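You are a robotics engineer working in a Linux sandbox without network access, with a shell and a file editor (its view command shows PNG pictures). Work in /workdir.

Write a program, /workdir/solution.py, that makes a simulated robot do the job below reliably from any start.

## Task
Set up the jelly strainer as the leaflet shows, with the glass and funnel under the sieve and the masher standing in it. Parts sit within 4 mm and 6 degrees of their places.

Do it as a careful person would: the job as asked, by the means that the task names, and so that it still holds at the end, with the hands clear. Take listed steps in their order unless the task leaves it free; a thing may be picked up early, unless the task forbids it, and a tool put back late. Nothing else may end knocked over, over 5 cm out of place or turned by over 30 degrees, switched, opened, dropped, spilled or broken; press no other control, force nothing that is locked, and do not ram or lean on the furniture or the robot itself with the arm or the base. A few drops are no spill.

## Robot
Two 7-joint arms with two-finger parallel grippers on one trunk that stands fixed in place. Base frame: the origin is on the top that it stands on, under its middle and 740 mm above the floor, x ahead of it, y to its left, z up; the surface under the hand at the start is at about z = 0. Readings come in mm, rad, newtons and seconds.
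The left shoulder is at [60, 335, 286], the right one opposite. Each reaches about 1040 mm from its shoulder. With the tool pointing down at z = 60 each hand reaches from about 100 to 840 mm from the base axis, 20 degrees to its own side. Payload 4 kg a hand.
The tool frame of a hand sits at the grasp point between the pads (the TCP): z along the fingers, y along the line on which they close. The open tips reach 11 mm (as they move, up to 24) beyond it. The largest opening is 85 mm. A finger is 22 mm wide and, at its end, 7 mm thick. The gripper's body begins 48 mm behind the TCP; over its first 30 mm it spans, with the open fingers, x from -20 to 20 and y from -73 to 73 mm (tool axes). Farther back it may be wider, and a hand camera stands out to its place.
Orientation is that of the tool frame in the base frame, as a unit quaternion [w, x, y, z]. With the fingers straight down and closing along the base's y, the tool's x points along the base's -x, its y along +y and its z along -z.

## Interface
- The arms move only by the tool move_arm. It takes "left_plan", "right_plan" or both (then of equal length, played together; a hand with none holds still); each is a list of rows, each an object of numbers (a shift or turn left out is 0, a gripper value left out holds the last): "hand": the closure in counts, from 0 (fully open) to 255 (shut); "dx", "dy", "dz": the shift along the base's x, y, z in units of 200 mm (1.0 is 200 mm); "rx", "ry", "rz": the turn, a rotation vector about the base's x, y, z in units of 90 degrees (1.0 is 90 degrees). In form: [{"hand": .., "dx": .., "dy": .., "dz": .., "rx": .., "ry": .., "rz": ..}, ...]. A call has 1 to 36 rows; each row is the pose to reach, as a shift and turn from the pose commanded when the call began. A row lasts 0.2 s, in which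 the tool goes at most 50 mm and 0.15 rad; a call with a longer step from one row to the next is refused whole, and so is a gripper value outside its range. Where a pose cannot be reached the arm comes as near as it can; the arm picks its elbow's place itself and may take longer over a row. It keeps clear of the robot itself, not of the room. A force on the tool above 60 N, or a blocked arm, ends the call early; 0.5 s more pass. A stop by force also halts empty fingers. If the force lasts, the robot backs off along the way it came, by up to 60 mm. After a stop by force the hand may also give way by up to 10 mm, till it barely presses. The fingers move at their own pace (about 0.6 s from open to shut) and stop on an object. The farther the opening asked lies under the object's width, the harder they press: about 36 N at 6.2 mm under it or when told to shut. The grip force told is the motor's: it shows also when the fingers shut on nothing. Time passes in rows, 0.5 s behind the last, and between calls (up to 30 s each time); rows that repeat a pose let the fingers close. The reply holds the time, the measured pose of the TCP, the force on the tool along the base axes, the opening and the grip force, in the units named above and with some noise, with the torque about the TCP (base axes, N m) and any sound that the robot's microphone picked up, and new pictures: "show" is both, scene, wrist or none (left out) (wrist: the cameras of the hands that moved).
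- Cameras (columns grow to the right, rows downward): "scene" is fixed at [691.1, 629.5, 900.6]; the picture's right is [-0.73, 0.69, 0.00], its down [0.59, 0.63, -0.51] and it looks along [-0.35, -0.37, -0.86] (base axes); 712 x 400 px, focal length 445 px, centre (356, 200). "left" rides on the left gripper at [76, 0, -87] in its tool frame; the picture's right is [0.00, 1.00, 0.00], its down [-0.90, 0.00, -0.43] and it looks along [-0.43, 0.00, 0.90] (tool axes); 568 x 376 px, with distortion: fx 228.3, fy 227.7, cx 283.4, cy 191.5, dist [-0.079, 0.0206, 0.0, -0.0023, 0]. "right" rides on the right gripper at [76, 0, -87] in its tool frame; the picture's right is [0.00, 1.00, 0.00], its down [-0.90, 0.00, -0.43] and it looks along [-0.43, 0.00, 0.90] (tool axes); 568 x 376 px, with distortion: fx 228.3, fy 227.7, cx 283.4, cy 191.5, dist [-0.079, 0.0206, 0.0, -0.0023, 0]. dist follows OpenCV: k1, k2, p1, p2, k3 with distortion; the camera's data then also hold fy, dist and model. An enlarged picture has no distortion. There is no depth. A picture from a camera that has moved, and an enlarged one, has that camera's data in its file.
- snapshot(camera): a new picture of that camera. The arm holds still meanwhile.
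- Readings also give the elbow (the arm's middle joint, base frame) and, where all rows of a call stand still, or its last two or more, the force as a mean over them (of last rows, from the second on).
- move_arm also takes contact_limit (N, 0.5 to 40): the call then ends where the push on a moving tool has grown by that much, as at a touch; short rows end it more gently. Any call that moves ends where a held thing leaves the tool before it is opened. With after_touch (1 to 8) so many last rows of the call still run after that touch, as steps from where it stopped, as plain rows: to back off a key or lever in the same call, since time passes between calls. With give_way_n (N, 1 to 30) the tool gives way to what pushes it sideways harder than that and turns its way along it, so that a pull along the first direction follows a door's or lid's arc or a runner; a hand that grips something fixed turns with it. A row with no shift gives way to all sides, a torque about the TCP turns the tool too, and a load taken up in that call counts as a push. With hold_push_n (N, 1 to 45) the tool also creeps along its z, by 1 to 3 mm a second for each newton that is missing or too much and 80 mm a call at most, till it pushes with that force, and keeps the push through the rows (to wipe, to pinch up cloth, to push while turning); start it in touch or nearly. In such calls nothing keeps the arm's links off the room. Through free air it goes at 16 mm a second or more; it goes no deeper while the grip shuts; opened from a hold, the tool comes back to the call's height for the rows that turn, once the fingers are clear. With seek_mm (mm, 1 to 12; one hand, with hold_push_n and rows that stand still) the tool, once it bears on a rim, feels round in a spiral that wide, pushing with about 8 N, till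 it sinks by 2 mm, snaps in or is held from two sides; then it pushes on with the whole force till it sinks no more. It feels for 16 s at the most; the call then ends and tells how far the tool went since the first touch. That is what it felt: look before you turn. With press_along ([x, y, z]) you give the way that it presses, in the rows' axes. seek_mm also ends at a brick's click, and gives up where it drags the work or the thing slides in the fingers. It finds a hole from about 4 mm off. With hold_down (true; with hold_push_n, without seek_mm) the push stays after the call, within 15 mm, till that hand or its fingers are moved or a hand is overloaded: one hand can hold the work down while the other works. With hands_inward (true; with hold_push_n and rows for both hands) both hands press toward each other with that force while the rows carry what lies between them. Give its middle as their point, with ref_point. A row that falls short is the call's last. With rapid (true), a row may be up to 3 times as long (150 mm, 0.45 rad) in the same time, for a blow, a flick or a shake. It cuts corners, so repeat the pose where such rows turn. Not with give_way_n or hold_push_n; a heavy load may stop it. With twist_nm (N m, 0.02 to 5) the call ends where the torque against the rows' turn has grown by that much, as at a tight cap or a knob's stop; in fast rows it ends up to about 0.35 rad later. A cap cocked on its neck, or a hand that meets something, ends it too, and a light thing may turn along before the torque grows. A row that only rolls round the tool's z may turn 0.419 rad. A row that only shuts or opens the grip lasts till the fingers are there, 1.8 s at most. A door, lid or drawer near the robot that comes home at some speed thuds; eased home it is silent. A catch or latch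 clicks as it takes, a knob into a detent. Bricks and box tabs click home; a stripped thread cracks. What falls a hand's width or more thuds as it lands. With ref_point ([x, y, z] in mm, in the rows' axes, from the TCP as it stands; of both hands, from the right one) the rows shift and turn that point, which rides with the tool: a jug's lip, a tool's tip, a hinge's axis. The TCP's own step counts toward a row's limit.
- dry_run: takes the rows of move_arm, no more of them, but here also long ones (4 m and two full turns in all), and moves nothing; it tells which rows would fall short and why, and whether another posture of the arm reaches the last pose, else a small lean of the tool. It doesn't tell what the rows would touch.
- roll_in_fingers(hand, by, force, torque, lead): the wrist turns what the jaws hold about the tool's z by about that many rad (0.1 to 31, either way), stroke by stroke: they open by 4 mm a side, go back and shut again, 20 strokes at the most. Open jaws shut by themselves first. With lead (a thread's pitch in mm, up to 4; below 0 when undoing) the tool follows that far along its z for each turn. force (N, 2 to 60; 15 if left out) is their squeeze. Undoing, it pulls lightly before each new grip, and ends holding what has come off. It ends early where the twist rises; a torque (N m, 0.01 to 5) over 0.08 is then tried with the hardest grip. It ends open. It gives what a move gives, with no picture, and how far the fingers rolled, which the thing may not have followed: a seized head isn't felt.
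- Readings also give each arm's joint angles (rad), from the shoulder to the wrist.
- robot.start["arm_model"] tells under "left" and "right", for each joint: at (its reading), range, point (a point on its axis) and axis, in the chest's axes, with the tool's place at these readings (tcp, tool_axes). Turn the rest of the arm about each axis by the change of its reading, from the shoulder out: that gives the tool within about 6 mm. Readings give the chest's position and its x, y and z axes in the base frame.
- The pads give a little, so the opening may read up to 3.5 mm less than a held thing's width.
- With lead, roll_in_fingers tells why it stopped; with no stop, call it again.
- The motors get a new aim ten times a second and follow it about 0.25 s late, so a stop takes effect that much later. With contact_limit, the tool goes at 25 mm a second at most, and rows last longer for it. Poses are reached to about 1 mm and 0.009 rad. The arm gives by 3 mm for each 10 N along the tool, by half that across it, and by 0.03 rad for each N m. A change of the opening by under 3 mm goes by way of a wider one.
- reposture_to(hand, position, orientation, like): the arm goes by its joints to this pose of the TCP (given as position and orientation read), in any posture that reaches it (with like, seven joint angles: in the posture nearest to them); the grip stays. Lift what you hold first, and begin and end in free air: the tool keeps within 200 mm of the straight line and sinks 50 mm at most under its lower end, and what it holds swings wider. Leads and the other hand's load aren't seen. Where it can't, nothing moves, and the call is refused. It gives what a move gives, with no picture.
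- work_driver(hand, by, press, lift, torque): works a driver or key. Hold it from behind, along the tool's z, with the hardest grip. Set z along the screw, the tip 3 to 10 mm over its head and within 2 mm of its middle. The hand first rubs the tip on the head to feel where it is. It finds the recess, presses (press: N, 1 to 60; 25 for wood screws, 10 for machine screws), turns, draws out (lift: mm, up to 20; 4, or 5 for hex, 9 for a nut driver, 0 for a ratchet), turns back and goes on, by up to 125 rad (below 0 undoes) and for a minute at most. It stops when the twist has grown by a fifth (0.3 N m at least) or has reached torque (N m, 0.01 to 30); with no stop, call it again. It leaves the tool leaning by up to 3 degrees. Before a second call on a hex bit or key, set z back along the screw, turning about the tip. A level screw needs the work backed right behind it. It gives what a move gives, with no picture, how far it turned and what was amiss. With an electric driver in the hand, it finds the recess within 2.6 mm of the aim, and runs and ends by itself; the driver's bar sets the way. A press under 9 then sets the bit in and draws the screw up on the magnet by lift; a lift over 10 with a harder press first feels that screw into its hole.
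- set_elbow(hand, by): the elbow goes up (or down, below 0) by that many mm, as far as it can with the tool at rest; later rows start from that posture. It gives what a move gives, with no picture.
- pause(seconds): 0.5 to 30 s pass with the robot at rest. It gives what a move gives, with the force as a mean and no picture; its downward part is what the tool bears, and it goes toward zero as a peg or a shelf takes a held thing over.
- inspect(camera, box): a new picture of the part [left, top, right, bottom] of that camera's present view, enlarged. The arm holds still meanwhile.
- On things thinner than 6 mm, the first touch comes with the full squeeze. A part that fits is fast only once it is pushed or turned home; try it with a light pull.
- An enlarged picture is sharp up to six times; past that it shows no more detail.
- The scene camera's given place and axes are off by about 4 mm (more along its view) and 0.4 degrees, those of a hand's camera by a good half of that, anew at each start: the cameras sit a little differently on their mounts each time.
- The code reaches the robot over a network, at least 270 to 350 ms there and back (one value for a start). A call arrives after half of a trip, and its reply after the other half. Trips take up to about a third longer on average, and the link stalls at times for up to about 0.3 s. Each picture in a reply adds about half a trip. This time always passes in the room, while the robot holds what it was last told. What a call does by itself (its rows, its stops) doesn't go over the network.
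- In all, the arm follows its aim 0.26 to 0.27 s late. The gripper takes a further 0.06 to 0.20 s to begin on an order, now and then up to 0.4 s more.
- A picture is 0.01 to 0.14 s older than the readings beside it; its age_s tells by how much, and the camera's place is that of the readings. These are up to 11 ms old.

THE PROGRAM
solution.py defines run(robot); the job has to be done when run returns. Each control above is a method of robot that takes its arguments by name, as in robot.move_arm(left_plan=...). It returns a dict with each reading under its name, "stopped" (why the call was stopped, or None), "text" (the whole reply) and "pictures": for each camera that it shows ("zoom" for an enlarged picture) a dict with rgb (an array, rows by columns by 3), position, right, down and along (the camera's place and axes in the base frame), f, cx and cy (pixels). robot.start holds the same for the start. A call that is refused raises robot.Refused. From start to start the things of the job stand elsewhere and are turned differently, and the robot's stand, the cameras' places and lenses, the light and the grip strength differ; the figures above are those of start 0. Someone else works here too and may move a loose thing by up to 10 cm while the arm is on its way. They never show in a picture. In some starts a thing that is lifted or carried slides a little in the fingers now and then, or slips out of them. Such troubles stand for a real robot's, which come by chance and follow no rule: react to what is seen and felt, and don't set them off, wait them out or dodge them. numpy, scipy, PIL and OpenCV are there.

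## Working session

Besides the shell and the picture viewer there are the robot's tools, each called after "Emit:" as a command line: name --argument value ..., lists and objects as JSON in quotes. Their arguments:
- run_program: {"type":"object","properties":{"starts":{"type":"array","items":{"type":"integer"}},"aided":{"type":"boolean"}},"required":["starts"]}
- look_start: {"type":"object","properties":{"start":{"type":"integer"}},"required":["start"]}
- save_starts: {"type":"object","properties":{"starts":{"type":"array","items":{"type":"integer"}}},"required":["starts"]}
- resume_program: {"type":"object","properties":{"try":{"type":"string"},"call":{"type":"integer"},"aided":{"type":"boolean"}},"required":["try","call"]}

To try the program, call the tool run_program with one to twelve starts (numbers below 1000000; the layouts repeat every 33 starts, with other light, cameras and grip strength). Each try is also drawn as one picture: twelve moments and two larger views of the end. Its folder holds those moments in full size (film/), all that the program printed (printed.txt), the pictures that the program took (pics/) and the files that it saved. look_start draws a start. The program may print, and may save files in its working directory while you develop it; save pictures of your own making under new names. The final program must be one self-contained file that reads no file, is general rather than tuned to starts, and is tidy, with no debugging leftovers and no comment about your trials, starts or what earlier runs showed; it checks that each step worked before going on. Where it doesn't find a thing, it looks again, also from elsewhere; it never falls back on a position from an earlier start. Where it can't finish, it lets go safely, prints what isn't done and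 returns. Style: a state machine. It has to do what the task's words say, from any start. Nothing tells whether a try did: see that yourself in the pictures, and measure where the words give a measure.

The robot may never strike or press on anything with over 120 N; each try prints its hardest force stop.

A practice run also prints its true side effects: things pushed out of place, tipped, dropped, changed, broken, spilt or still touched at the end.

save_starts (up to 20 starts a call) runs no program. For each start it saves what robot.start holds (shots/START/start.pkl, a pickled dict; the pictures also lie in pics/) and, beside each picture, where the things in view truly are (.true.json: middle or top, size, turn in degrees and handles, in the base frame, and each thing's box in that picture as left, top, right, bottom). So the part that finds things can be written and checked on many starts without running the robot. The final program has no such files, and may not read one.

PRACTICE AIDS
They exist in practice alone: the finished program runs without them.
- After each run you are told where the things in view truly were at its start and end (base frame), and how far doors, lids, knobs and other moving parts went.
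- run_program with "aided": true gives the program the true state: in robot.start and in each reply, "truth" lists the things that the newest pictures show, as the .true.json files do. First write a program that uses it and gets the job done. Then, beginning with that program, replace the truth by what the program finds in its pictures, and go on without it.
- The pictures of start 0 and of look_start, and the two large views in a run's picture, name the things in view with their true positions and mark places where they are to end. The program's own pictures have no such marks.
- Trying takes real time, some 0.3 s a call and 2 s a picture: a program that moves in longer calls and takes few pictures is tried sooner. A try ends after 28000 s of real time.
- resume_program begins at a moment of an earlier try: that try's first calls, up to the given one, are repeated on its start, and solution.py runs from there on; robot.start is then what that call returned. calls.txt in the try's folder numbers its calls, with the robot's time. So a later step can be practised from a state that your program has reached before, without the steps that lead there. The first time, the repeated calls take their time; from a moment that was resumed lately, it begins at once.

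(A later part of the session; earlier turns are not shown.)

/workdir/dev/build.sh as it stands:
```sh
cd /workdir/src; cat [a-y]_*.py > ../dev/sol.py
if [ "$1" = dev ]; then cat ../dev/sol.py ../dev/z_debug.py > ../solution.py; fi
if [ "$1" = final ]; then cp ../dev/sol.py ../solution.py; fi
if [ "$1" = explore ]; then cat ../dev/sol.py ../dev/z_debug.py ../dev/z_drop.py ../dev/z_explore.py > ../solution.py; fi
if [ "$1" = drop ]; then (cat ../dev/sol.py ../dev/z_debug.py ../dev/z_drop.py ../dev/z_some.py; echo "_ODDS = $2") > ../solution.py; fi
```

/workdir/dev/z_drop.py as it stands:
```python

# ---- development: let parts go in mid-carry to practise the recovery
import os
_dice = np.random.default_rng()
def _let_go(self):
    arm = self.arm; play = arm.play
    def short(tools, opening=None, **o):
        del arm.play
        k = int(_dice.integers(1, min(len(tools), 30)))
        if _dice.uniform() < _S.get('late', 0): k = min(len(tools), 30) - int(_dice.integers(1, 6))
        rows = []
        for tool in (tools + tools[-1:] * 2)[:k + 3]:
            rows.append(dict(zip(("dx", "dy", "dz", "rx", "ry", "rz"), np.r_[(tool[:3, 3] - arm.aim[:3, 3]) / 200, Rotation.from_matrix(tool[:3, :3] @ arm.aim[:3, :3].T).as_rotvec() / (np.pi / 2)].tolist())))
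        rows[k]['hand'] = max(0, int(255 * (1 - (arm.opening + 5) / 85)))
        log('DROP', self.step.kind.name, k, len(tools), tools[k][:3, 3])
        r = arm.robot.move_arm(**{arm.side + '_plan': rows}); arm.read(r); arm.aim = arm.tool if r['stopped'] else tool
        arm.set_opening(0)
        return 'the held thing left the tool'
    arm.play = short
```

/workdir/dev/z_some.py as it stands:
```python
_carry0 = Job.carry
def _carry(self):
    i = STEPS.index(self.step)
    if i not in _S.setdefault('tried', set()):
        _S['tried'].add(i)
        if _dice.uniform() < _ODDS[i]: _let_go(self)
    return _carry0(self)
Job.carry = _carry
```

```bash
cd /workdir; mkdir -p dev/bak5; cp src/* dev/bak5/; sh dev/build.sh drop "[0.15,0,0.45,0.45,0.45,0,0.15,0.2]"
```

```text
(no output)
```

Emit:
run_program --starts '[16,7,10,3,28,20]' --aided true

```text
start 16: the program ran to its end; ended at 1189 s after 477 calls; force stops 0; side effects: none; picture: runs/052_start16/film.png
truly, at the start (base frame, mm): strainer foot middle [212.0, 93.0, 24.0], turned -93.0 degrees; strainer leg middle [380.0, 353.0, 107.0], turned -86.0 degrees; strainer leg middle [383.0, 303.0, 107.0], turned -86.0 degrees; strainer leg middle [387.0, 253.0, 107.0], turned -86.0 degrees; jelly glass middle [167.0, 267.0, 39.0], turned 141.0 degrees; jam funnel middle [391.0, 136.0, 23.0], turned 64.0 degrees; sieve hoop middle [141.0, -165.0, 8.0], turned 152.0 degrees; cone sieve middle [316.0, -267.0, 42.0], turned -11.0 degrees; wooden masher middle [428.0, -66.0, 61.0], turned 20.0 degrees; stewing pan middle [580.0, 605.0, 46.0], turned 75.0 degrees; leg block middle [383.0, 303.0, 19.0], turned -86.0 degrees; leaflet middle [606.0, 210.0, 133.0], turned -94.0 degrees
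truly, at the end (base frame, mm): strainer foot middle [212.0, 93.0, 24.0], turned -93.0 degrees; strainer leg middle [173.0, 34.0, 112.0], turned -87.0 degrees; strainer leg middle [180.0, 155.0, 112.0], turned 156.0 degrees; strainer leg middle [281.0, 88.0, 112.0], turned -86.0 degrees; jelly glass middle [212.0, 93.0, 52.0], turned 126.0 degrees; jam funnel middle [211.0, 91.0, 100.0], turned 71.0 degrees; sieve hoop middle [204.0, 82.0, 199.0], turned 146.0 degrees; cone sieve middle [212.0, 92.0, 180.0], turned -21.0 degrees; wooden masher middle [212.0, 93.0, 203.0], turned 20.0 degrees; windfall quince middle [521.0, -411.0, 42.0], turned 10.0 degrees; leg block middle [383.0, 303.0, 19.0], turned -86.0 degrees
carry: stopped in row 8 (left hand): the held thing left the tool; the commanded pose is now the measured one
carry: the held thing left the tool
lay_down: the leg had to be put down for now
carry: the held thing left the tool
examine: the leg is not where it was
shove: the leg is out of reach
carry: the held thing left the tool
The strainer is set up.

start 7: the program ran to its end; ended at 736 s after 312 calls; force stops 0; side effects: none; picture: runs/052_start7/film.png
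truly, at the start (base frame, mm): strainer foot middle [241.0, 59.0, 24.0], turned -89.0 degrees; strainer leg middle [414.0, 294.0, 107.0], turned -95.0 degrees; strainer leg middle [409.0, 244.0, 107.0], turned -95.0 degrees; strainer leg middle [405.0, 194.0, 107.0], turned -95.0 degrees; jelly glass middle [312.0, 198.0, 39.0], turned 0.0 degrees; jam funnel middle [230.0, 332.0, 23.0], turned 51.0 degrees; sieve hoop middle [185.0, -136.0, 8.0], turned 0.0 degrees; cone sieve middle [271.0, -305.0, 42.0], turned 90.0 degrees; wooden masher middle [407.0, -85.0, 61.0], turned 115.0 degrees; leg block middle [410.0, 244.0, 19.0], turned -95.0 degrees; leaflet middle [632.0, 39.0, 133.0], turned -96.0 degrees; windfall quince middle [603.0, -376.0, 42.0], turned -90.0 degrees; windfall quince middle [521.0, -461.0, 42.0], turned 10.0 degrees
truly, at the end (base frame, mm): strainer foot middle [241.0, 59.0, 24.0], turned -89.0 degrees; strainer leg middle [207.0, -3.0, 112.0], turned -83.0 degrees; strainer leg middle [205.0, 119.0, 112.0], turned -95.0 degrees; strainer leg middle [311.0, 60.0, 112.0], turned 142.0 degrees; jelly glass middle [242.0, 59.0, 52.0], turned -15.0 degrees; jam funnel middle [240.0, 59.0, 100.0], turned 50.0 degrees; sieve hoop middle [235.0, 70.0, 199.0], turned 31.0 degrees; cone sieve middle [242.0, 60.0, 180.0], turned 89.0 degrees; wooden masher middle [241.0, 60.0, 203.0], turned 116.0 degrees; windfall quince middle [521.0, -461.0, 42.0], turned 10.0 degrees
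carry: the held thing left the tool
carry: the held thing left the tool
The strainer is set up.

start 10: the program ran to its end; ended at 1104 s after 415 calls; force stops 0; side effects: none; picture: runs/052_start10/film.png
truly, at the start (base frame, mm): strainer foot middle [251.0, 190.0, 24.0], turned 98.0 degrees; strainer leg middle [444.0, 402.0, 107.0], turned -103.0 degrees; strainer leg middle [432.0, 353.0, 107.0], turned -103.0 degrees; strainer leg middle [421.0, 305.0, 107.0], turned -103.0 degrees; jelly glass middle [202.0, 339.0, 39.0], turned 168.0 degrees; jam funnel middle [126.0, 466.0, 23.0], turned -4.0 degrees; sieve hoop middle [202.0, -87.0, 8.0], turned 151.0 degrees; cone sieve middle [528.0, 9.0, 42.0], turned -77.0 degrees; wooden masher middle [416.0, 77.0, 61.0], turned 105.0 degrees; leg block middle [432.0, 353.0, 19.0], turned -103.0 degrees; leaflet middle [626.0, 309.0, 133.0], turned -86.0 degrees; stewing pan middle [580.0, 705.0, 46.0], turned 75.0 degrees; windfall quince middle [603.0, -226.0, 42.0], turned -90.0 degrees
truly, at the end (base frame, mm): strainer foot middle [251.0, 190.0, 24.0], turned 98.0 degrees; strainer leg middle [294.0, 135.0, 112.0], turned -105.0 degrees; strainer leg middle [182.0, 181.0, 112.0], turned -118.0 degrees; strainer leg middle [277.0, 255.0, 112.0], turned -89.0 degrees; jelly glass middle [252.0, 191.0, 52.0], turned -121.0 degrees; jam funnel middle [251.0, 190.0, 100.0], turned -20.0 degrees; sieve hoop middle [239.0, 189.0, 199.0], turned 98.0 degrees; cone sieve middle [252.0, 191.0, 180.0], turned 29.0 degrees; wooden masher middle [251.0, 191.0, 203.0], turned 107.0 degrees; windfall quince middle [521.0, -311.0, 42.0], turned 10.0 degrees
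approach: the glass is not where it was
shove: the glass had to be pushed to where it can be gripped
carry: the held thing left the tool
carry: the held thing left the tool
grasp: the sieve is not where it was
grasp: the fingers touched something on their way round the sieve
The strainer is set up.

start 3: the program ran to its end; ended at 947 s after 363 calls; force stops 0; side effects: none; picture: runs/052_start3/film.png
truly, at the start (base frame, mm): strainer foot middle [265.0, -291.0, 24.0], turned -84.0 degrees; strainer leg middle [304.0, -43.0, 107.0], turned -87.0 degrees; strainer leg middle [306.0, -93.0, 107.0], turned -87.0 degrees; strainer leg middle [309.0, -143.0, 107.0], turned -87.0 degrees; jam funnel middle [299.0, 58.0, 23.0], turned 83.0 degrees; sieve hoop middle [185.0, -554.0, 8.0], turned 44.0 degrees; cone sieve middle [440.0, -592.0, 42.0], turned 37.0 degrees; wooden masher middle [455.0, -174.0, 61.0], turned -79.0 degrees; windfall quince middle [603.0, -726.0, 42.0], turned -90.0 degrees; windfall quince middle [521.0, -811.0, 42.0], turned 10.0 degrees; stewing pan middle [580.0, 205.0, 46.0], turned 75.0 degrees; windfall quince middle [645.0, -828.0, 37.0], turned -40.0 degrees; leaflet middle [644.0, -267.0, 133.0], turned -96.0 degrees
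truly, at the end (base frame, mm): strainer foot middle [265.0, -291.0, 24.0], turned -84.0 degrees; strainer leg middle [223.0, -234.0, 112.0], turned -87.0 degrees; strainer leg middle [240.0, -238.0, 21.0], turned 166.0 degrees; strainer leg middle [334.0, -283.0, 112.0], turned -74.0 degrees; jelly glass middle [265.0, -291.0, 52.0], turned 58.0 degrees; jam funnel middle [264.0, -290.0, 100.0], turned 69.0 degrees; sieve hoop middle [185.0, -554.0, 8.0], turned 44.0 degrees; cone sieve middle [440.0, -592.0, 42.0], turned 37.0 degrees; wooden masher middle [455.0, -174.0, 61.0], turned -79.0 degrees; stewing pan middle [580.0, 205.0, 46.0], turned 75.0 degrees
carry: the held thing left the tool
carry: the held thing left the tool
shove: the leg is out of reach
shove: the leg is out of reach
examine: the leg is not where it was
approach: the leg is not where it was
approach: the leg is not where it was
approach: the leg is not where it was
approach: the leg is not where it was
approach: the leg is not where it was
approach: the leg is not where it was
approach: the leg is not where it was
approach: the leg is not where it was
approach: the leg is not where it was
approach: the leg is not where it was
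approach: the leg is not where it was
approach: the leg is not where it was
Not in place: leg, hoop, sieve, masher

start 28: the program ran to its end; ended at 1553 s after 617 calls; force stops 0; side effects: strainer masher was dropped, not set down; strainer leg0 was dropped, not set down; strainer leg2 was dropped, not set down; picture: runs/052_start28/film.png
truly, at the start (base frame, mm): strainer foot middle [416.0, 111.0, 24.0], turned -55.0 degrees; strainer leg middle [646.0, 295.0, 107.0], turned -121.0 degrees; strainer leg middle [620.0, 252.0, 107.0], turned -121.0 degrees; strainer leg middle [594.0, 209.0, 107.0], turned -121.0 degrees; jelly glass middle [297.0, 429.0, 39.0], turned -45.0 degrees; jam funnel middle [538.0, 601.0, 23.0], turned -149.0 degrees; sieve hoop middle [162.0, 217.0, 8.0], turned -52.0 degrees; cone sieve middle [311.0, -85.0, 42.0], turned 19.0 degrees; wooden masher middle [341.0, 295.0, 61.0], turned 24.0 degrees; leaflet middle [691.0, 78.0, 133.0], turned -134.0 degrees; windfall quince middle [337.0, -303.0, 42.0], turned -135.0 degrees; leg block middle [620.0, 252.0, 19.0], turned -121.0 degrees; windfall quince middle [219.0, -305.0, 42.0], turned -35.0 degrees
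truly, at the end (base frame, mm): strainer foot middle [416.0, 111.0, 24.0], turned -55.0 degrees; strainer leg middle [421.0, 41.0, 112.0], turned -26.0 degrees; strainer leg middle [352.0, 140.0, 112.0], turned -71.0 degrees; strainer leg middle [473.0, 150.0, 112.0], turned 124.0 degrees; jelly glass middle [415.0, 110.0, 52.0], turned -45.0 degrees; jam funnel middle [414.0, 109.0, 100.0], turned 167.0 degrees; sieve hoop middle [426.0, 117.0, 199.0], turned -56.0 degrees; cone sieve middle [416.0, 110.0, 180.0], turned 20.0 degrees; wooden masher middle [416.0, 108.0, 203.0], turned 8.0 degrees; windfall quince middle [337.0, -303.0, 42.0], turned -135.0 degrees; windfall quince middle [219.0, -305.0, 42.0], turned -35.0 degrees; windfall quince middle [295.0, -405.0, 37.0], turned -85.0 degrees
carry: stopped in row 8 (left hand): the held thing left the tool; the commanded pose is now the measured one
carry: stopped in row 9 (left hand): the held thing left the tool; the commanded pose is now the measured one
carry: stopped in row 10 (left hand): the held thing left the tool; the commanded pose is now the measured one
carry: the held thing left the tool
grasp: the fingers, 0 mm apart, do not hold the leg
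lay_down: the leg had to be put down for now
carry: the held thing left the tool
carry: the held thing left the tool
lay_down: the leg had to be put down for now
insert: the hoop stopped 19 mm short of its seat
carry: the held thing left the tool
The strainer is set up.

start 20: the program ran to its end; ended at 718 s after 324 calls; force stops 0; side effects: none; picture: runs/052_start20/film.png
truly, at the start (base frame, mm): strainer foot middle [216.0, 300.0, 24.0], turned -87.0 degrees; strainer leg middle [381.0, 594.0, 107.0], turned -121.0 degrees; strainer leg middle [355.0, 551.0, 107.0], turned -121.0 degrees; strainer leg middle [330.0, 508.0, 107.0], turned -121.0 degrees; jelly glass middle [409.0, 361.0, 39.0], turned 158.0 degrees; jam funnel middle [138.0, 509.0, 23.0], turned -163.0 degrees; sieve hoop middle [159.0, 69.0, 8.0], turned -163.0 degrees; cone sieve middle [384.0, 5.0, 42.0], turned -179.0 degrees; wooden masher middle [416.0, 194.0, 61.0], turned -90.0 degrees; leaflet middle [613.0, 235.0, 133.0], turned -88.0 degrees; leg block middle [356.0, 551.0, 19.0], turned -121.0 degrees; windfall quince middle [603.0, -126.0, 42.0], turned -90.0 degrees; windfall quince middle [521.0, -211.0, 42.0], turned 10.0 degrees; stewing pan middle [580.0, 805.0, 46.0], turned 75.0 degrees; windfall quince middle [645.0, -228.0, 37.0], turned -40.0 degrees
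truly, at the end (base frame, mm): strainer foot middle [216.0, 300.0, 24.0], turned -87.0 degrees; strainer leg middle [184.0, 238.0, 112.0], turned -123.0 degrees; strainer leg middle [178.0, 359.0, 112.0], turned -171.0 degrees; strainer leg middle [286.0, 304.0, 112.0], turned -132.0 degrees; jelly glass middle [216.0, 300.0, 52.0], turned -157.0 degrees; jam funnel middle [217.0, 300.0, 100.0], turned -178.0 degrees; sieve hoop middle [211.0, 288.0, 199.0], turned 153.0 degrees; cone sieve middle [217.0, 299.0, 180.0], turned -175.0 degrees; wooden masher middle [217.0, 300.0, 203.0], turned -90.0 degrees; windfall quince middle [521.0, -211.0, 42.0], turned 10.0 degrees
insert: the leg stopped 35 mm short of its seat
insert: the leg stopped 8 mm short of its seat
carry: stopped in row 7 (left hand): the held thing left the tool; the commanded pose is now the measured one
grasp: the fingers touched something on their way round the sieve
The strainer is set up.
```

```bash
cd /workdir/dev; python story.py 52 3 | cut -c1-1500; grep -E 'DROP' ../runs/052_start{28,16,7,10}/log.txt | cut -c9-100; grep -l 'not set down' ../runs/*/printed.txt | head; grep -A2 -B1 -E 'RELEASE (leg|masher)' ../runs/052_start28/log.txt | sed -E 's/ q \[[^]]*\]//' | cut -c1-110
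```

```text
== 052_start3
70 DROP leg 1 8  309,-142,274 | AUD23 m.93 l0/0 e1 d1; AUD24 m.82 l0/0 e1 d2; EXA25 m.74 l0/0 e0 @309,-142,8; APP26 m.83 l0/0 e1 d1; GRA27 m.85 l0/0 e0 d0; INS28 m.91 l0/0 e0 d0; CHE30 m.88 l0/0 e1 d0; 
124 DROP leg 4 12  278,-142,288 | AUD35 m.96 l0/0 e1 d0; AUD36 m.77 l0/0 e1 d1; AUD37 m.76 l0/0 e1 d0; EXA38 m.82 l86/86 e1 @268,-145,14; <144 SHO: leg is out of reach> EXA39 m.84 l86/86 e1 @268,-145,15; <159 SHO: leg is out of reach> EXA40 m.42 l86 e? @353,-189,-5; <180 EXA: leg is not where it was> EXA41 m.72 l0/0 e0 @304,-44,9; APP42 m.90 l0/0 e1 d1; GRA43 m.84 l0/0 e1 d0; INS44 m.87 l0/0 e1 d0; CHE46 m.86 l0/0 e1 d0; 
<222 APP: leg is not where it was> AUD50 m.96 l0/0 e1 d0; AUD51 m.79 l0/0 e1 d1; AUD52 m.75 l0/0 e1 d0; AUD53 m.74 l0/0 e1 d0; APP54 m.05 l0 e? d2; <238 APP: leg is not where it was> APP55 m.10 l0 e? d0; <250 APP: leg is not where it was> APP56 m.07 l0 e? d2; <262 APP: leg is not where it was> APP57 m.13 l0 e? d1; <274 APP: leg is not where it was> APP58 m.10 l0 e? d1; <286 APP: leg is not where it was> APP59 m.10 l0 e? d7; <298 APP: leg is not where it was> APP60 m.13 l0 e? d4; <310 APP: leg is not where it was> APP61 m.08 l0 e? d3; <322 APP: leg is not where it was> APP62 m.14 l0 e? d1; <334 APP: leg is not where it was> APP63 m.11 l1 e? d2; <346 APP: leg is not where it was> APP64 m.06 l0 e? d2; <358 APP: leg is not where it was> 
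052_start28/log.txt:[208 491] DROP leg 1 7 [592.4  209.3  277.21]
052_start28/log.txt:[354 887] DROP leg 1 13 [618.2  252.9  276.84]
052_start28/log.txt:[415 1033] DROP leg 3 14 [632.38 266.78 339.12]
052_start28/log.txt:[585 1450] DROP masher 10 11 [415.68 109.56 358.2 ]
052_start16/log.txt:[146 330] DROP leg 8 10 [179.22 154.78 256.85]
052_start16/log.txt:[259 631] DROP leg 10 15 [198.85  75.13 340.01]
052_start16/log.txt:[394 990] DROP sieve 1 14 [ 327.6  -223.    180.72]
052_start7/log.txt:[90 204] DROP leg 5 8 [317.15  67.27 290.42]
052_start7/log.txt:[182 429] DROP leg 3 15 [397.87 274.92 339.32]
052_start10/log.txt:[158 424] DROP leg 7 8 [278.6  255.23 235.6 ]
052_start10/log.txt:[263 668] DROP sieve 2 13 [539.   -37.   223.11]
[338 856]     move l 11 {'contact_limit': 10} [482.9, 169.5, 159.2] F [0.0, 1.1, 3.9] w 11.6 32.4  
[338 856] RELEASE leg cpu 226
[339 858]     move l 2  [482.9, 169.6, 157.2] F [0.6, -0.1, -0.2] w 23.3 0.1  
[340 860]     move l 6  [483.5, 169.5, 255.0] F [0.5, -0.1, -0.5] w 23.3 0.0  
--
[398 1002]     move l 11 {'contact_limit': 10} [352.7, 140.3, 174.4] F [-0.9, 0.0, 5.3] w 11.5 31.3  
[398 1002] RELEASE leg cpu 265
[399 1005]     move l 2  [352.7, 140.2, 174.4] F [-0.8, -0.4, -0.5] w 35.4 0.0  
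[400 1007]     move l 6  [351.6, 139.7, 255.3] F [-0.1, -0.3, -0.1] w 35.4 0.1  
--
[512 1300]     move l 11 {'contact_limit': 10} [418.7, 19.8, 129.4] F [-0.9, 0.1, 4.8] w 12.1 31.7  
[512 1300] RELEASE leg cpu 342
[513 1301]     move l 2  [418.7, 19.9, 129.4] F [0.5, 0.0, -0.7] w 25.0 0.1  
[514 1304]     move l 8  [417.9, 21.5, 253.8] F [0.5, -0.6, -0.1] w 25.0 0.1  
```

```bash
cd /workdir; cat src/g_bench.py; cat dev/build.sh; cat dev/ed.py; wc -l src/*
```

```text
# ---------------------------------------------------------------- the leaflet's steps

STEEPEST = 58 * DEG  # the tool's greatest tilt from straight down
PLAY = 1.2           # of the funnel, the sieve and the masher in the parts that bear them


@dataclass(frozen=True, eq=False)
class Grip:
    """Where the pads take a part."""
    leans: tuple         # of the part, in degrees, between which it is used
    heights: tuple       # on the part, the best first
    widths: tuple        # between which the opening reads while they hold it
    opening: float       # on the way there and away
    beyond: float = 0.0  # how far beyond the TCP they touch
    radius: float = 0.0  # of the rim that they pinch; 0 if they span the part

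    def frames(self, part):
        """The frames, in the part's own, that the tool may have."""
        tilts = np.array([12, 24, 34] + [45, 56, 73, 90, 107, 124, 135] * int(toppled(part))) * DEG
        sides = (90 * DEG, -90 * DEG) if self.radius else (90 * DEG,)
        for height, tilt, side in product(self.heights, np.r_[0, tilts, -tilts], sides):
            height += 7 * abs(np.sin(tilt)) * bool(self.radius) * np.sign(np.cos(tilt))
            yield tool_frame([-self.radius, 0, height, side, tilt, 0]) @ frame(-self.beyond * UP)

    def takes(self, kind, part, hold):
        """The tool's poses for this frame that close on a level line and keep off the ground."""
        skin, poses = place(part, kind.skin), []
        for tool in (pose @ hold for pose in alike(kind, part)):
            if -tool[2, 2] > np.cos(STEEPEST) and abs(tool[2, 1]) < 0.22:
                apart = np.linalg.norm(skin[:, :2] - place(tool, self.beyond * UP)[:2], axis=1)
                ground = skin[apart < kind.radius + 20, 2].min()
                half = self.widths[0] / 2 + 8
                tips = place(tool, corners((-11, 11), (-half, half), (tip_reach(np.mean(self.widths)),)))
                poses.append(raised(tool_pose(tool), max(ground * (ground > 4) + 1.2 - tips[:, 2].min(), 0)))
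        return np.reshape(poses, (-1, 6))


STANDING, LYING, INVERTED, FALLEN = (0, 25), (25, 150), (150, 180), (25, 180)
GRIPS = {  # the best first
    GLASS: [Grip(STANDING, (50,), (44, 59), 80), Grip(FALLEN, (42, 56, 20), (44, 59), 68, 11)],
    FUNNEL: [Grip(STANDING, (41,), (72, 83), 85, -10), Grip(LYING, (41,), (72, 83), 85),
             Grip(INVERTED, (-3,), (33, 58), 64, 11)],
    LEG: [Grip(STANDING, (160,), (6, 15), 36), Grip(FALLEN, (105, 135, 165, 60), (6, 15), 24, 15)],
    HOOP: [Grip((0, 180), (9.5,), (3, 12), 28, 17, 52.5)],
    SIEVE: [Grip((0, 150), (79.5,), (2, 10), 22, 19, 46.5), Grip(INVERTED, (8,), (48, 68), 80, 8)],
    MASHER: [Grip(STANDING, (108,), (18, 33), 55), Grip(FALLEN, (78, 66, 92, 108), (18, 33), 42, 10),
             Grip(LYING, (24,), (40, 51), 60, 10)],
}


@dataclass(frozen=True, eq=False)
class Step:
    kind: Kind
    seat: np.ndarray     # where its underside belongs, in the foot's frame
    depth: float         # how far it goes in
    bearer: Kind = None  # the kind of part on which it rests and is centred

    def lift(self, part):
        """How far the part has to rise to come free."""
        return self.depth + 14 if self.kind is LEG or part[2, 3] > SOCKET_TOP else 20


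GLASS_SEAT = FOOT_PLATE * UP
FUNNEL_SEAT = GLASS_SEAT + (GLASS.height - FUNNEL_LEDGE) * UP
HOOP_SEAT = (FOOT_PLATE + LEG_SHOULDER) * UP
SIEVE_SEAT = HOOP_SEAT + (HOOP.height - SIEVE_FLANGE) * UP
STEPS = [
    Step(GLASS, GLASS_SEAT, SOCKET_TOP - FOOT_PLATE),
    Step(FUNNEL, FUNNEL_SEAT, FUNNEL_LEDGE, GLASS),
    *(Step(LEG, socket + FOOT_PLATE * UP, SOCKET_TOP - FOOT_PLATE) for socket in TRIPOD),
    Step(HOOP, HOOP_SEAT, LEG.height - LEG_SHOULDER, LEG),
    Step(SIEVE, SIEVE_SEAT, SIEVE_FLANGE + 4, HOOP),
    Step(MASHER, SIEVE_SEAT + SIEVE_FLOOR * UP, SIEVE.height - SIEVE_FLOOR, SIEVE),
]


def alike(kind, pose):
    """The poses in which a thing of this kind looks as it does in the given one."""
    if toppled(pose) and not kind.period:  # begin with its y axis level
        pose = pose @ upright(0, 0, 0, np.arctan2(pose[2, 1], pose[2, 0]))
    return [pose @ upright(0, 0, 0, turn) for turn in np.arange(0, 2 * np.pi - 0.01, kind.period or 15 * DEG)]


@dataclass(frozen=True, eq=False)
class Seat:
    """A place in which a part is to stand."""
    kind: Kind
    pose: np.ndarray
    depth: float

    def puttings(self, tool, held):
        """The tool's poses that would put the held part there."""
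        pose = self.pose if self.kind.period else upright(*self.pose[:3, 3], yaw_of(tool @ held))
        tools = [one @ np.linalg.inv(held) for one in alike(self.kind, pose)]
        return np.reshape([tool_pose(one) for one in tools if -one[2, 2] > np.cos(STEEPEST + 0.2)], (-1, 6))


class Bed(Seat):
    """A bare place on which a part is to be laid on its side, with its top toward the frame's x."""

    def puttings(self, tool, held):
        def miss(pitch):
            part = tool_frame([0, 0, 0, 0, pitch, 0]) @ held
            return abs(lean_of(part) - (self.kind.lying or 48 * DEG)) + 0.05 * abs(pitch)

        best, poses = min(np.linspace(-STEEPEST, STEEPEST, 59), key=miss), []
        for pitch in {best, np.clip(best, -46 * DEG, 46 * DEG)}:
            tool = tool_frame([0, 0, 0, 0, pitch, 0])
            tool = np.linalg.inv(ground_under(self.kind, tool @ held)) @ tool
            poses += [tool_pose(self.pose @ upright(0, 0, 0, turn * DEG) @ tool)
                      for turn in (0, 8, -8) if miss(pitch) < 24 * DEG]
        return np.reshape(poses, (-1, 6))


def ground_under(kind, part):
    """The level frame on which a toppled part lies, with x toward its top."""
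    x, y, _ = place(part, kind.middle)
    return upright(x, y, place(part, kind.skin)[:, 2].min(), np.arctan2(part[1, 2], part[0, 2]))


def own_seat(kind, part, depth):
    """The place in which a part stands or lies."""
    return Bed(kind, ground_under(kind, part), depth) if toppled(part) else Seat(kind, part, depth)


class Bench:
    """What is known of the things on the table."""

    def __init__(self):
        self.poses = {}                       # of the things that stand by themselves, by kind
        self.doubted = defaultdict(list)      # where a closer look did not show a kind
        self.upset = {}                       # the kinds that may have fallen, and where to look first
        self.stocked = list(BLOCK_HOLES)      # the holes of the block that hold a leg
        self.chosen = None                    # the hole of the leg that is being fetched
        self.built = {}                       # for each step done, its part's place in the foot's frame
        self.clutter, self.walls, self.bare = [], [], None

    def sought(self):
        """The kinds to look for: the plainest first, and last those that may have fallen."""
        loose = {step.kind for step in STEPS if step not in self.built} - {LEG}
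        kinds = [kind for kind in (FOOT, HOOP, FUNNEL, BLOCK, SIEVE, GLASS, MASHER, LEG, LEAFLET)
                 if kind in {FOOT, BLOCK, LEAFLET, *loose, *self.upset}]
        return sorted(kinds, key=lambda kind: kind in self.upset)

    def doubt(self, kind):
        """Notes that a thing was not found as it was expected."""
        if kind in self.poses:
            self.doubted[kind].append(self.poses[kind])
        if kind not in (FOOT, BLOCK, LEG):
            self.upset.setdefault(kind, [])

    def take_stock(self, survey, columns, in_hand):
        """Finds everything anew. Returns the kinds that are missing."""
        if LEG not in self.upset and self.poses.pop(LEG, None) is not None:
            self.stocked.append(self.chosen)
        taken = MAST[:1] + columns
        self.bare = np.minimum(survey.bare, clearance(taken, TABLE[:, :, None], 30))
        quinces = [Slab(pose, QUINCE.height, radius=QUINCE.radius)
                   for pose, colour in survey.candidates(QUINCE, taken, 4) if colour > 0.4]
        taken, missing = taken + quinces, []
        for kind in self.sought():
            if kind is in_hand:
                continue
            known = [self.poses[kind]] if kind in self.poses else []
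            shape = replace(FOOT, pieces=FOOT.pieces + self.built_pieces()) if kind is FOOT else kind
            pose = survey.find(shape, taken, known, self.doubted[kind], self.upset.get(kind), self.fixtures())
            if pose is not None:
                self.note(kind, pose)
                taken = taken + self.solids(kind)
            elif kind is not LEAFLET and (kind is not BLOCK or self.stocked):
                missing.append(kind)
        self.clutter = quinces + list(survey.clutter(taken))
        return missing

    def note_walls(self, survey):
        """Notes the walls at the sides, with room for cupboards. They lie well beyond the work."""
        self.walls = []
        for outward in (1, -1):
            beyond = [outward * pose[1, 3] + 250 for kind, pose in self.poses.items() if kind not in self.upset]
            distance = max(survey.wall(outward), *beyond, 0)
            if np.isfinite(distance):
                self.walls += [Slab(upright(0, outward * (distance + 200)), 2000, (2000, 200)),
                               Slab(upright(0, outward * distance, 600), 1400, (2000, 130))]

    def note(self, kind, pose):
        """Notes a roughly measured pose. The foot and the block keep the order of their holes."""
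        known = self.poses.get(kind)
        if kind in (FOOT, BLOCK) and known is not None:
            pose = min(alike(kind, pose), key=lambda one: abs(wrap(yaw_of(one) - yaw_of(known))))
            if kind is FOOT and abs(place(pose, TRIPOD) - place(known, TRIPOD)).max() < 4:
                return
        self.poses[kind] = pose

    def solids(self, kind):
        pose = self.poses[kind]
        if kind is LEAFLET:
            slope = Rotation.from_rotvec((-np.arctan2(*(SHEET[2] - SHEET[1])[1:]), 0, 0)).as_matrix()
            return [Slab(pose @ frame((0, SHEET[0, 1], 0), slope), 305, (225, 6)),
                    Slab(pose @ upright(0, 70), kind.height, (225, 30))]
        if kind is BLOCK:
            return [Slab(pose, kind.height, (80, 35))] + [
                Slab(pose @ frame(hole), LEG.height, radius=LEG.radius) for hole in self.stocked]
        if kind is FOOT:
            return ([Slab(pose, FOOT_PLATE, radius=kind.radius)]
                    + [Slab(pose @ frame(socket), SOCKET_TOP, radius=12) for socket in TRIPOD]
                    + [Slab(pose @ frame(at), step.kind.height, radius=min(step.kind.radius, 56))
                       for step, at in self.built.items()])
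        if kind is HOOP:
            return [Slab(pose @ frame(piece.at), piece.z.max(), radius=piece.r.max()) for piece in kind.pieces]
        return [Slab(pose, kind.height, radius=kind.radius)]

    def obstacles(self, but=None):
        return MAST + self.walls + self.clutter + [
            solid for kind in self.poses if kind is not but for solid in self.solids(kind)]

    def built_pieces(self, but=None):
        return [piece.shifted(at) for step, at in self.built.items() if step is not but
                for piece in step.kind.pieces]

    def fixtures(self, but=None):
        """The stand and the leg block as they are now: their pieces, and their poses."""
        pieces = {FOOT: FOOT.pieces + self.built_pieces(but),
                  BLOCK: BLOCK.pieces + [LEG.pieces[0].shifted(hole) for hole in self.stocked]}
        return [(pieces[kind], self.poses[kind]) for kind in pieces if kind in self.poses]

    def next_part(self, kind):
        """The pose of the part to be taken; of legs, the one in the block nearest to the foot."""
        if kind is LEG and self.stocked and LEG not in self.poses and LEG not in self.upset:
            self.stocked.sort(key=lambda hole: gap(self.poses[BLOCK] @ frame(hole), self.poses[FOOT]))
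            self.chosen = self.stocked.pop(0)
            self.poses[LEG] = self.poses[BLOCK] @ frame(self.chosen)
        if kind not in self.poses:
            self.upset.setdefault(kind, [])
            raise Lost(f"the {kind.name} has not been found")
        return self.poses[kind]

    def seat(self, step):
        """Where a step's part goes: as near to its place as its play in the part under it allows."""
        centre = np.mean([at for done, at in self.built.items() if done.kind is step.bearer] or [step.seat], axis=0)
        aside = (centre - step.seat) * (1, 1, 0)
        aside = unit(aside) * max(np.linalg.norm(aside) - PLAY, 0)
        return Seat(step.kind, self.poses[FOOT] @ frame(step.seat + aside), step.depth)

    def offset(self, step, part):
        """How far the middle of a step's part is from its place, in the foot's frame."""
        return place(np.linalg.inv(self.poses[FOOT]) @ part, step.kind.middle) - step.kind.middle - step.seat

    def sits_right(self, step, part, within=3.2):
        return np.linalg.norm(self.offset(step, part)) < within and lean_of(part) < 5 * DEG

    def tick_off(self, step, part):
        self.built[step] = step.seat + self.offset(step, part) * (1, 1, 0)
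        for notes in (self.poses, self.upset, self.doubted):
            notes.pop(step.kind, None)

    def reopen(self, step):
        """Notes that a step's part was not seen to sit right."""
        self.built.pop(step, None)
        self.upset[step.kind] = [self.seat(step).pose]

    def loose_near(self, step, points, within):
        """The other steps whose parts lie loose so near to the points, the nearest first."""
        apart = {other: clearance(self.solids(other.kind), points, 0) for other in STEPS
                 if other not in self.built and other.kind in self.poses and other.kind is not step.kind}
        return sorted((other for other in apart if apart[other] < within), key=apart.get)

    def ways_out(self, kind, obstacles):
        """The free ways to push a part or one end of it.

        Each is where the finger tips begin, their stroke, the part's shift, and its room after that.
        """
        part = self.poses[kind]
        axis = place(part, np.linspace(0 * UP, kind.height * UP, 7))
        pushes = [(axis, 60), (axis, 110)] + [(axis[:3], 50), (axis[-3:], 50)] * kind.slender
        for (pushed, length), way in product(pushes, ring(1, 0, 24)):
            middle = pushed.mean(0)
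            room = clearance(obstacles, pushed + np.linspace(0, length, 9)[:, None, None] * way, 0)
            on_table = self.bare[peak(-np.linalg.norm(TABLE - middle - length * way, axis=-1))] > 10
            whole, across = pushed is axis, toppled(part) and abs(way @ part[:3, 2]) < 0.5
            if on_table and (whole or across) and room.min() > min(room[0], kind.radius) - 3:
                offsets = middle - place(part, kind.skin)
                behind = 24 + (offsets @ way)[abs(offsets @ np.cross(UP, way)) < 30].max()
                start = np.r_[(middle - behind * way)[:2], min(middle[2], 10)]
                stroke = (behind - kind.radius / 2 + length) * way
                yield start, stroke, length * way, min(room[-1] - kind.radius, 70 * whole)

    def clearings(self, kind, points):
        """The roomiest place about each of the points, each apart from the others."""
        room = np.minimum(self.bare + 20, clearance(self.obstacles(but=kind), TABLE[:, :, None], 0))
        for point in points:
            merit = np.minimum(room, 170) - 0.25 * np.linalg.norm(TABLE - point, axis=-1)
            merit[room < max(kind.radius, kind.height / 2)] = -np.inf
            if np.isfinite(merit.max()):
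                spot = TABLE[peak(merit)]
                room[np.linalg.norm(TABLE - spot, axis=-1) < 130] = 0
                yield frame(spot)
cd /workdir/src; cat [a-y]_*.py > ../dev/sol.py
if [ "$1" = dev ]; then cat ../dev/sol.py ../dev/z_debug.py > ../solution.py; fi
if [ "$1" = final ]; then cp ../dev/sol.py ../solution.py; fi
if [ "$1" = explore ]; then cat ../dev/sol.py ../dev/z_debug.py ../dev/z_drop.py ../dev/z_explore.py > ../solution.py; fi
if [ "$1" = drop ]; then (cat ../dev/sol.py ../dev/z_debug.py ../dev/z_drop.py ../dev/z_some.py; echo "_ODDS = $2") > ../solution.py; fi
def sub(f,a,b):
    import glob
    f=glob.glob(f'/workdir/src/{f}_*.py')[0] if len(f)==1 else f
    s=open(f).read();assert s.count(a)==1,(f,a,s.count(a));open(f,'w').write(s.replace(a,b))
def between(f,a,b,new):
    import glob
    f=glob.glob(f'/workdir/src/{f}_*.py')[0] if len(f)==1 else f
    s=open(f).read();i=s.index(a);j=s.index(b,i);open(f,'w').write(s[:i]+new+s[j:])
    98 src/a_head.py
    91 src/b_view.py
   345 src/c_motion.py
   193 src/d_shapes.py
   172 src/e_fit.py
   173 src/f_find.py
   298 src/g_bench.py
   208 src/h_plan.py
   459 src/i_job.py
  2037 total
```

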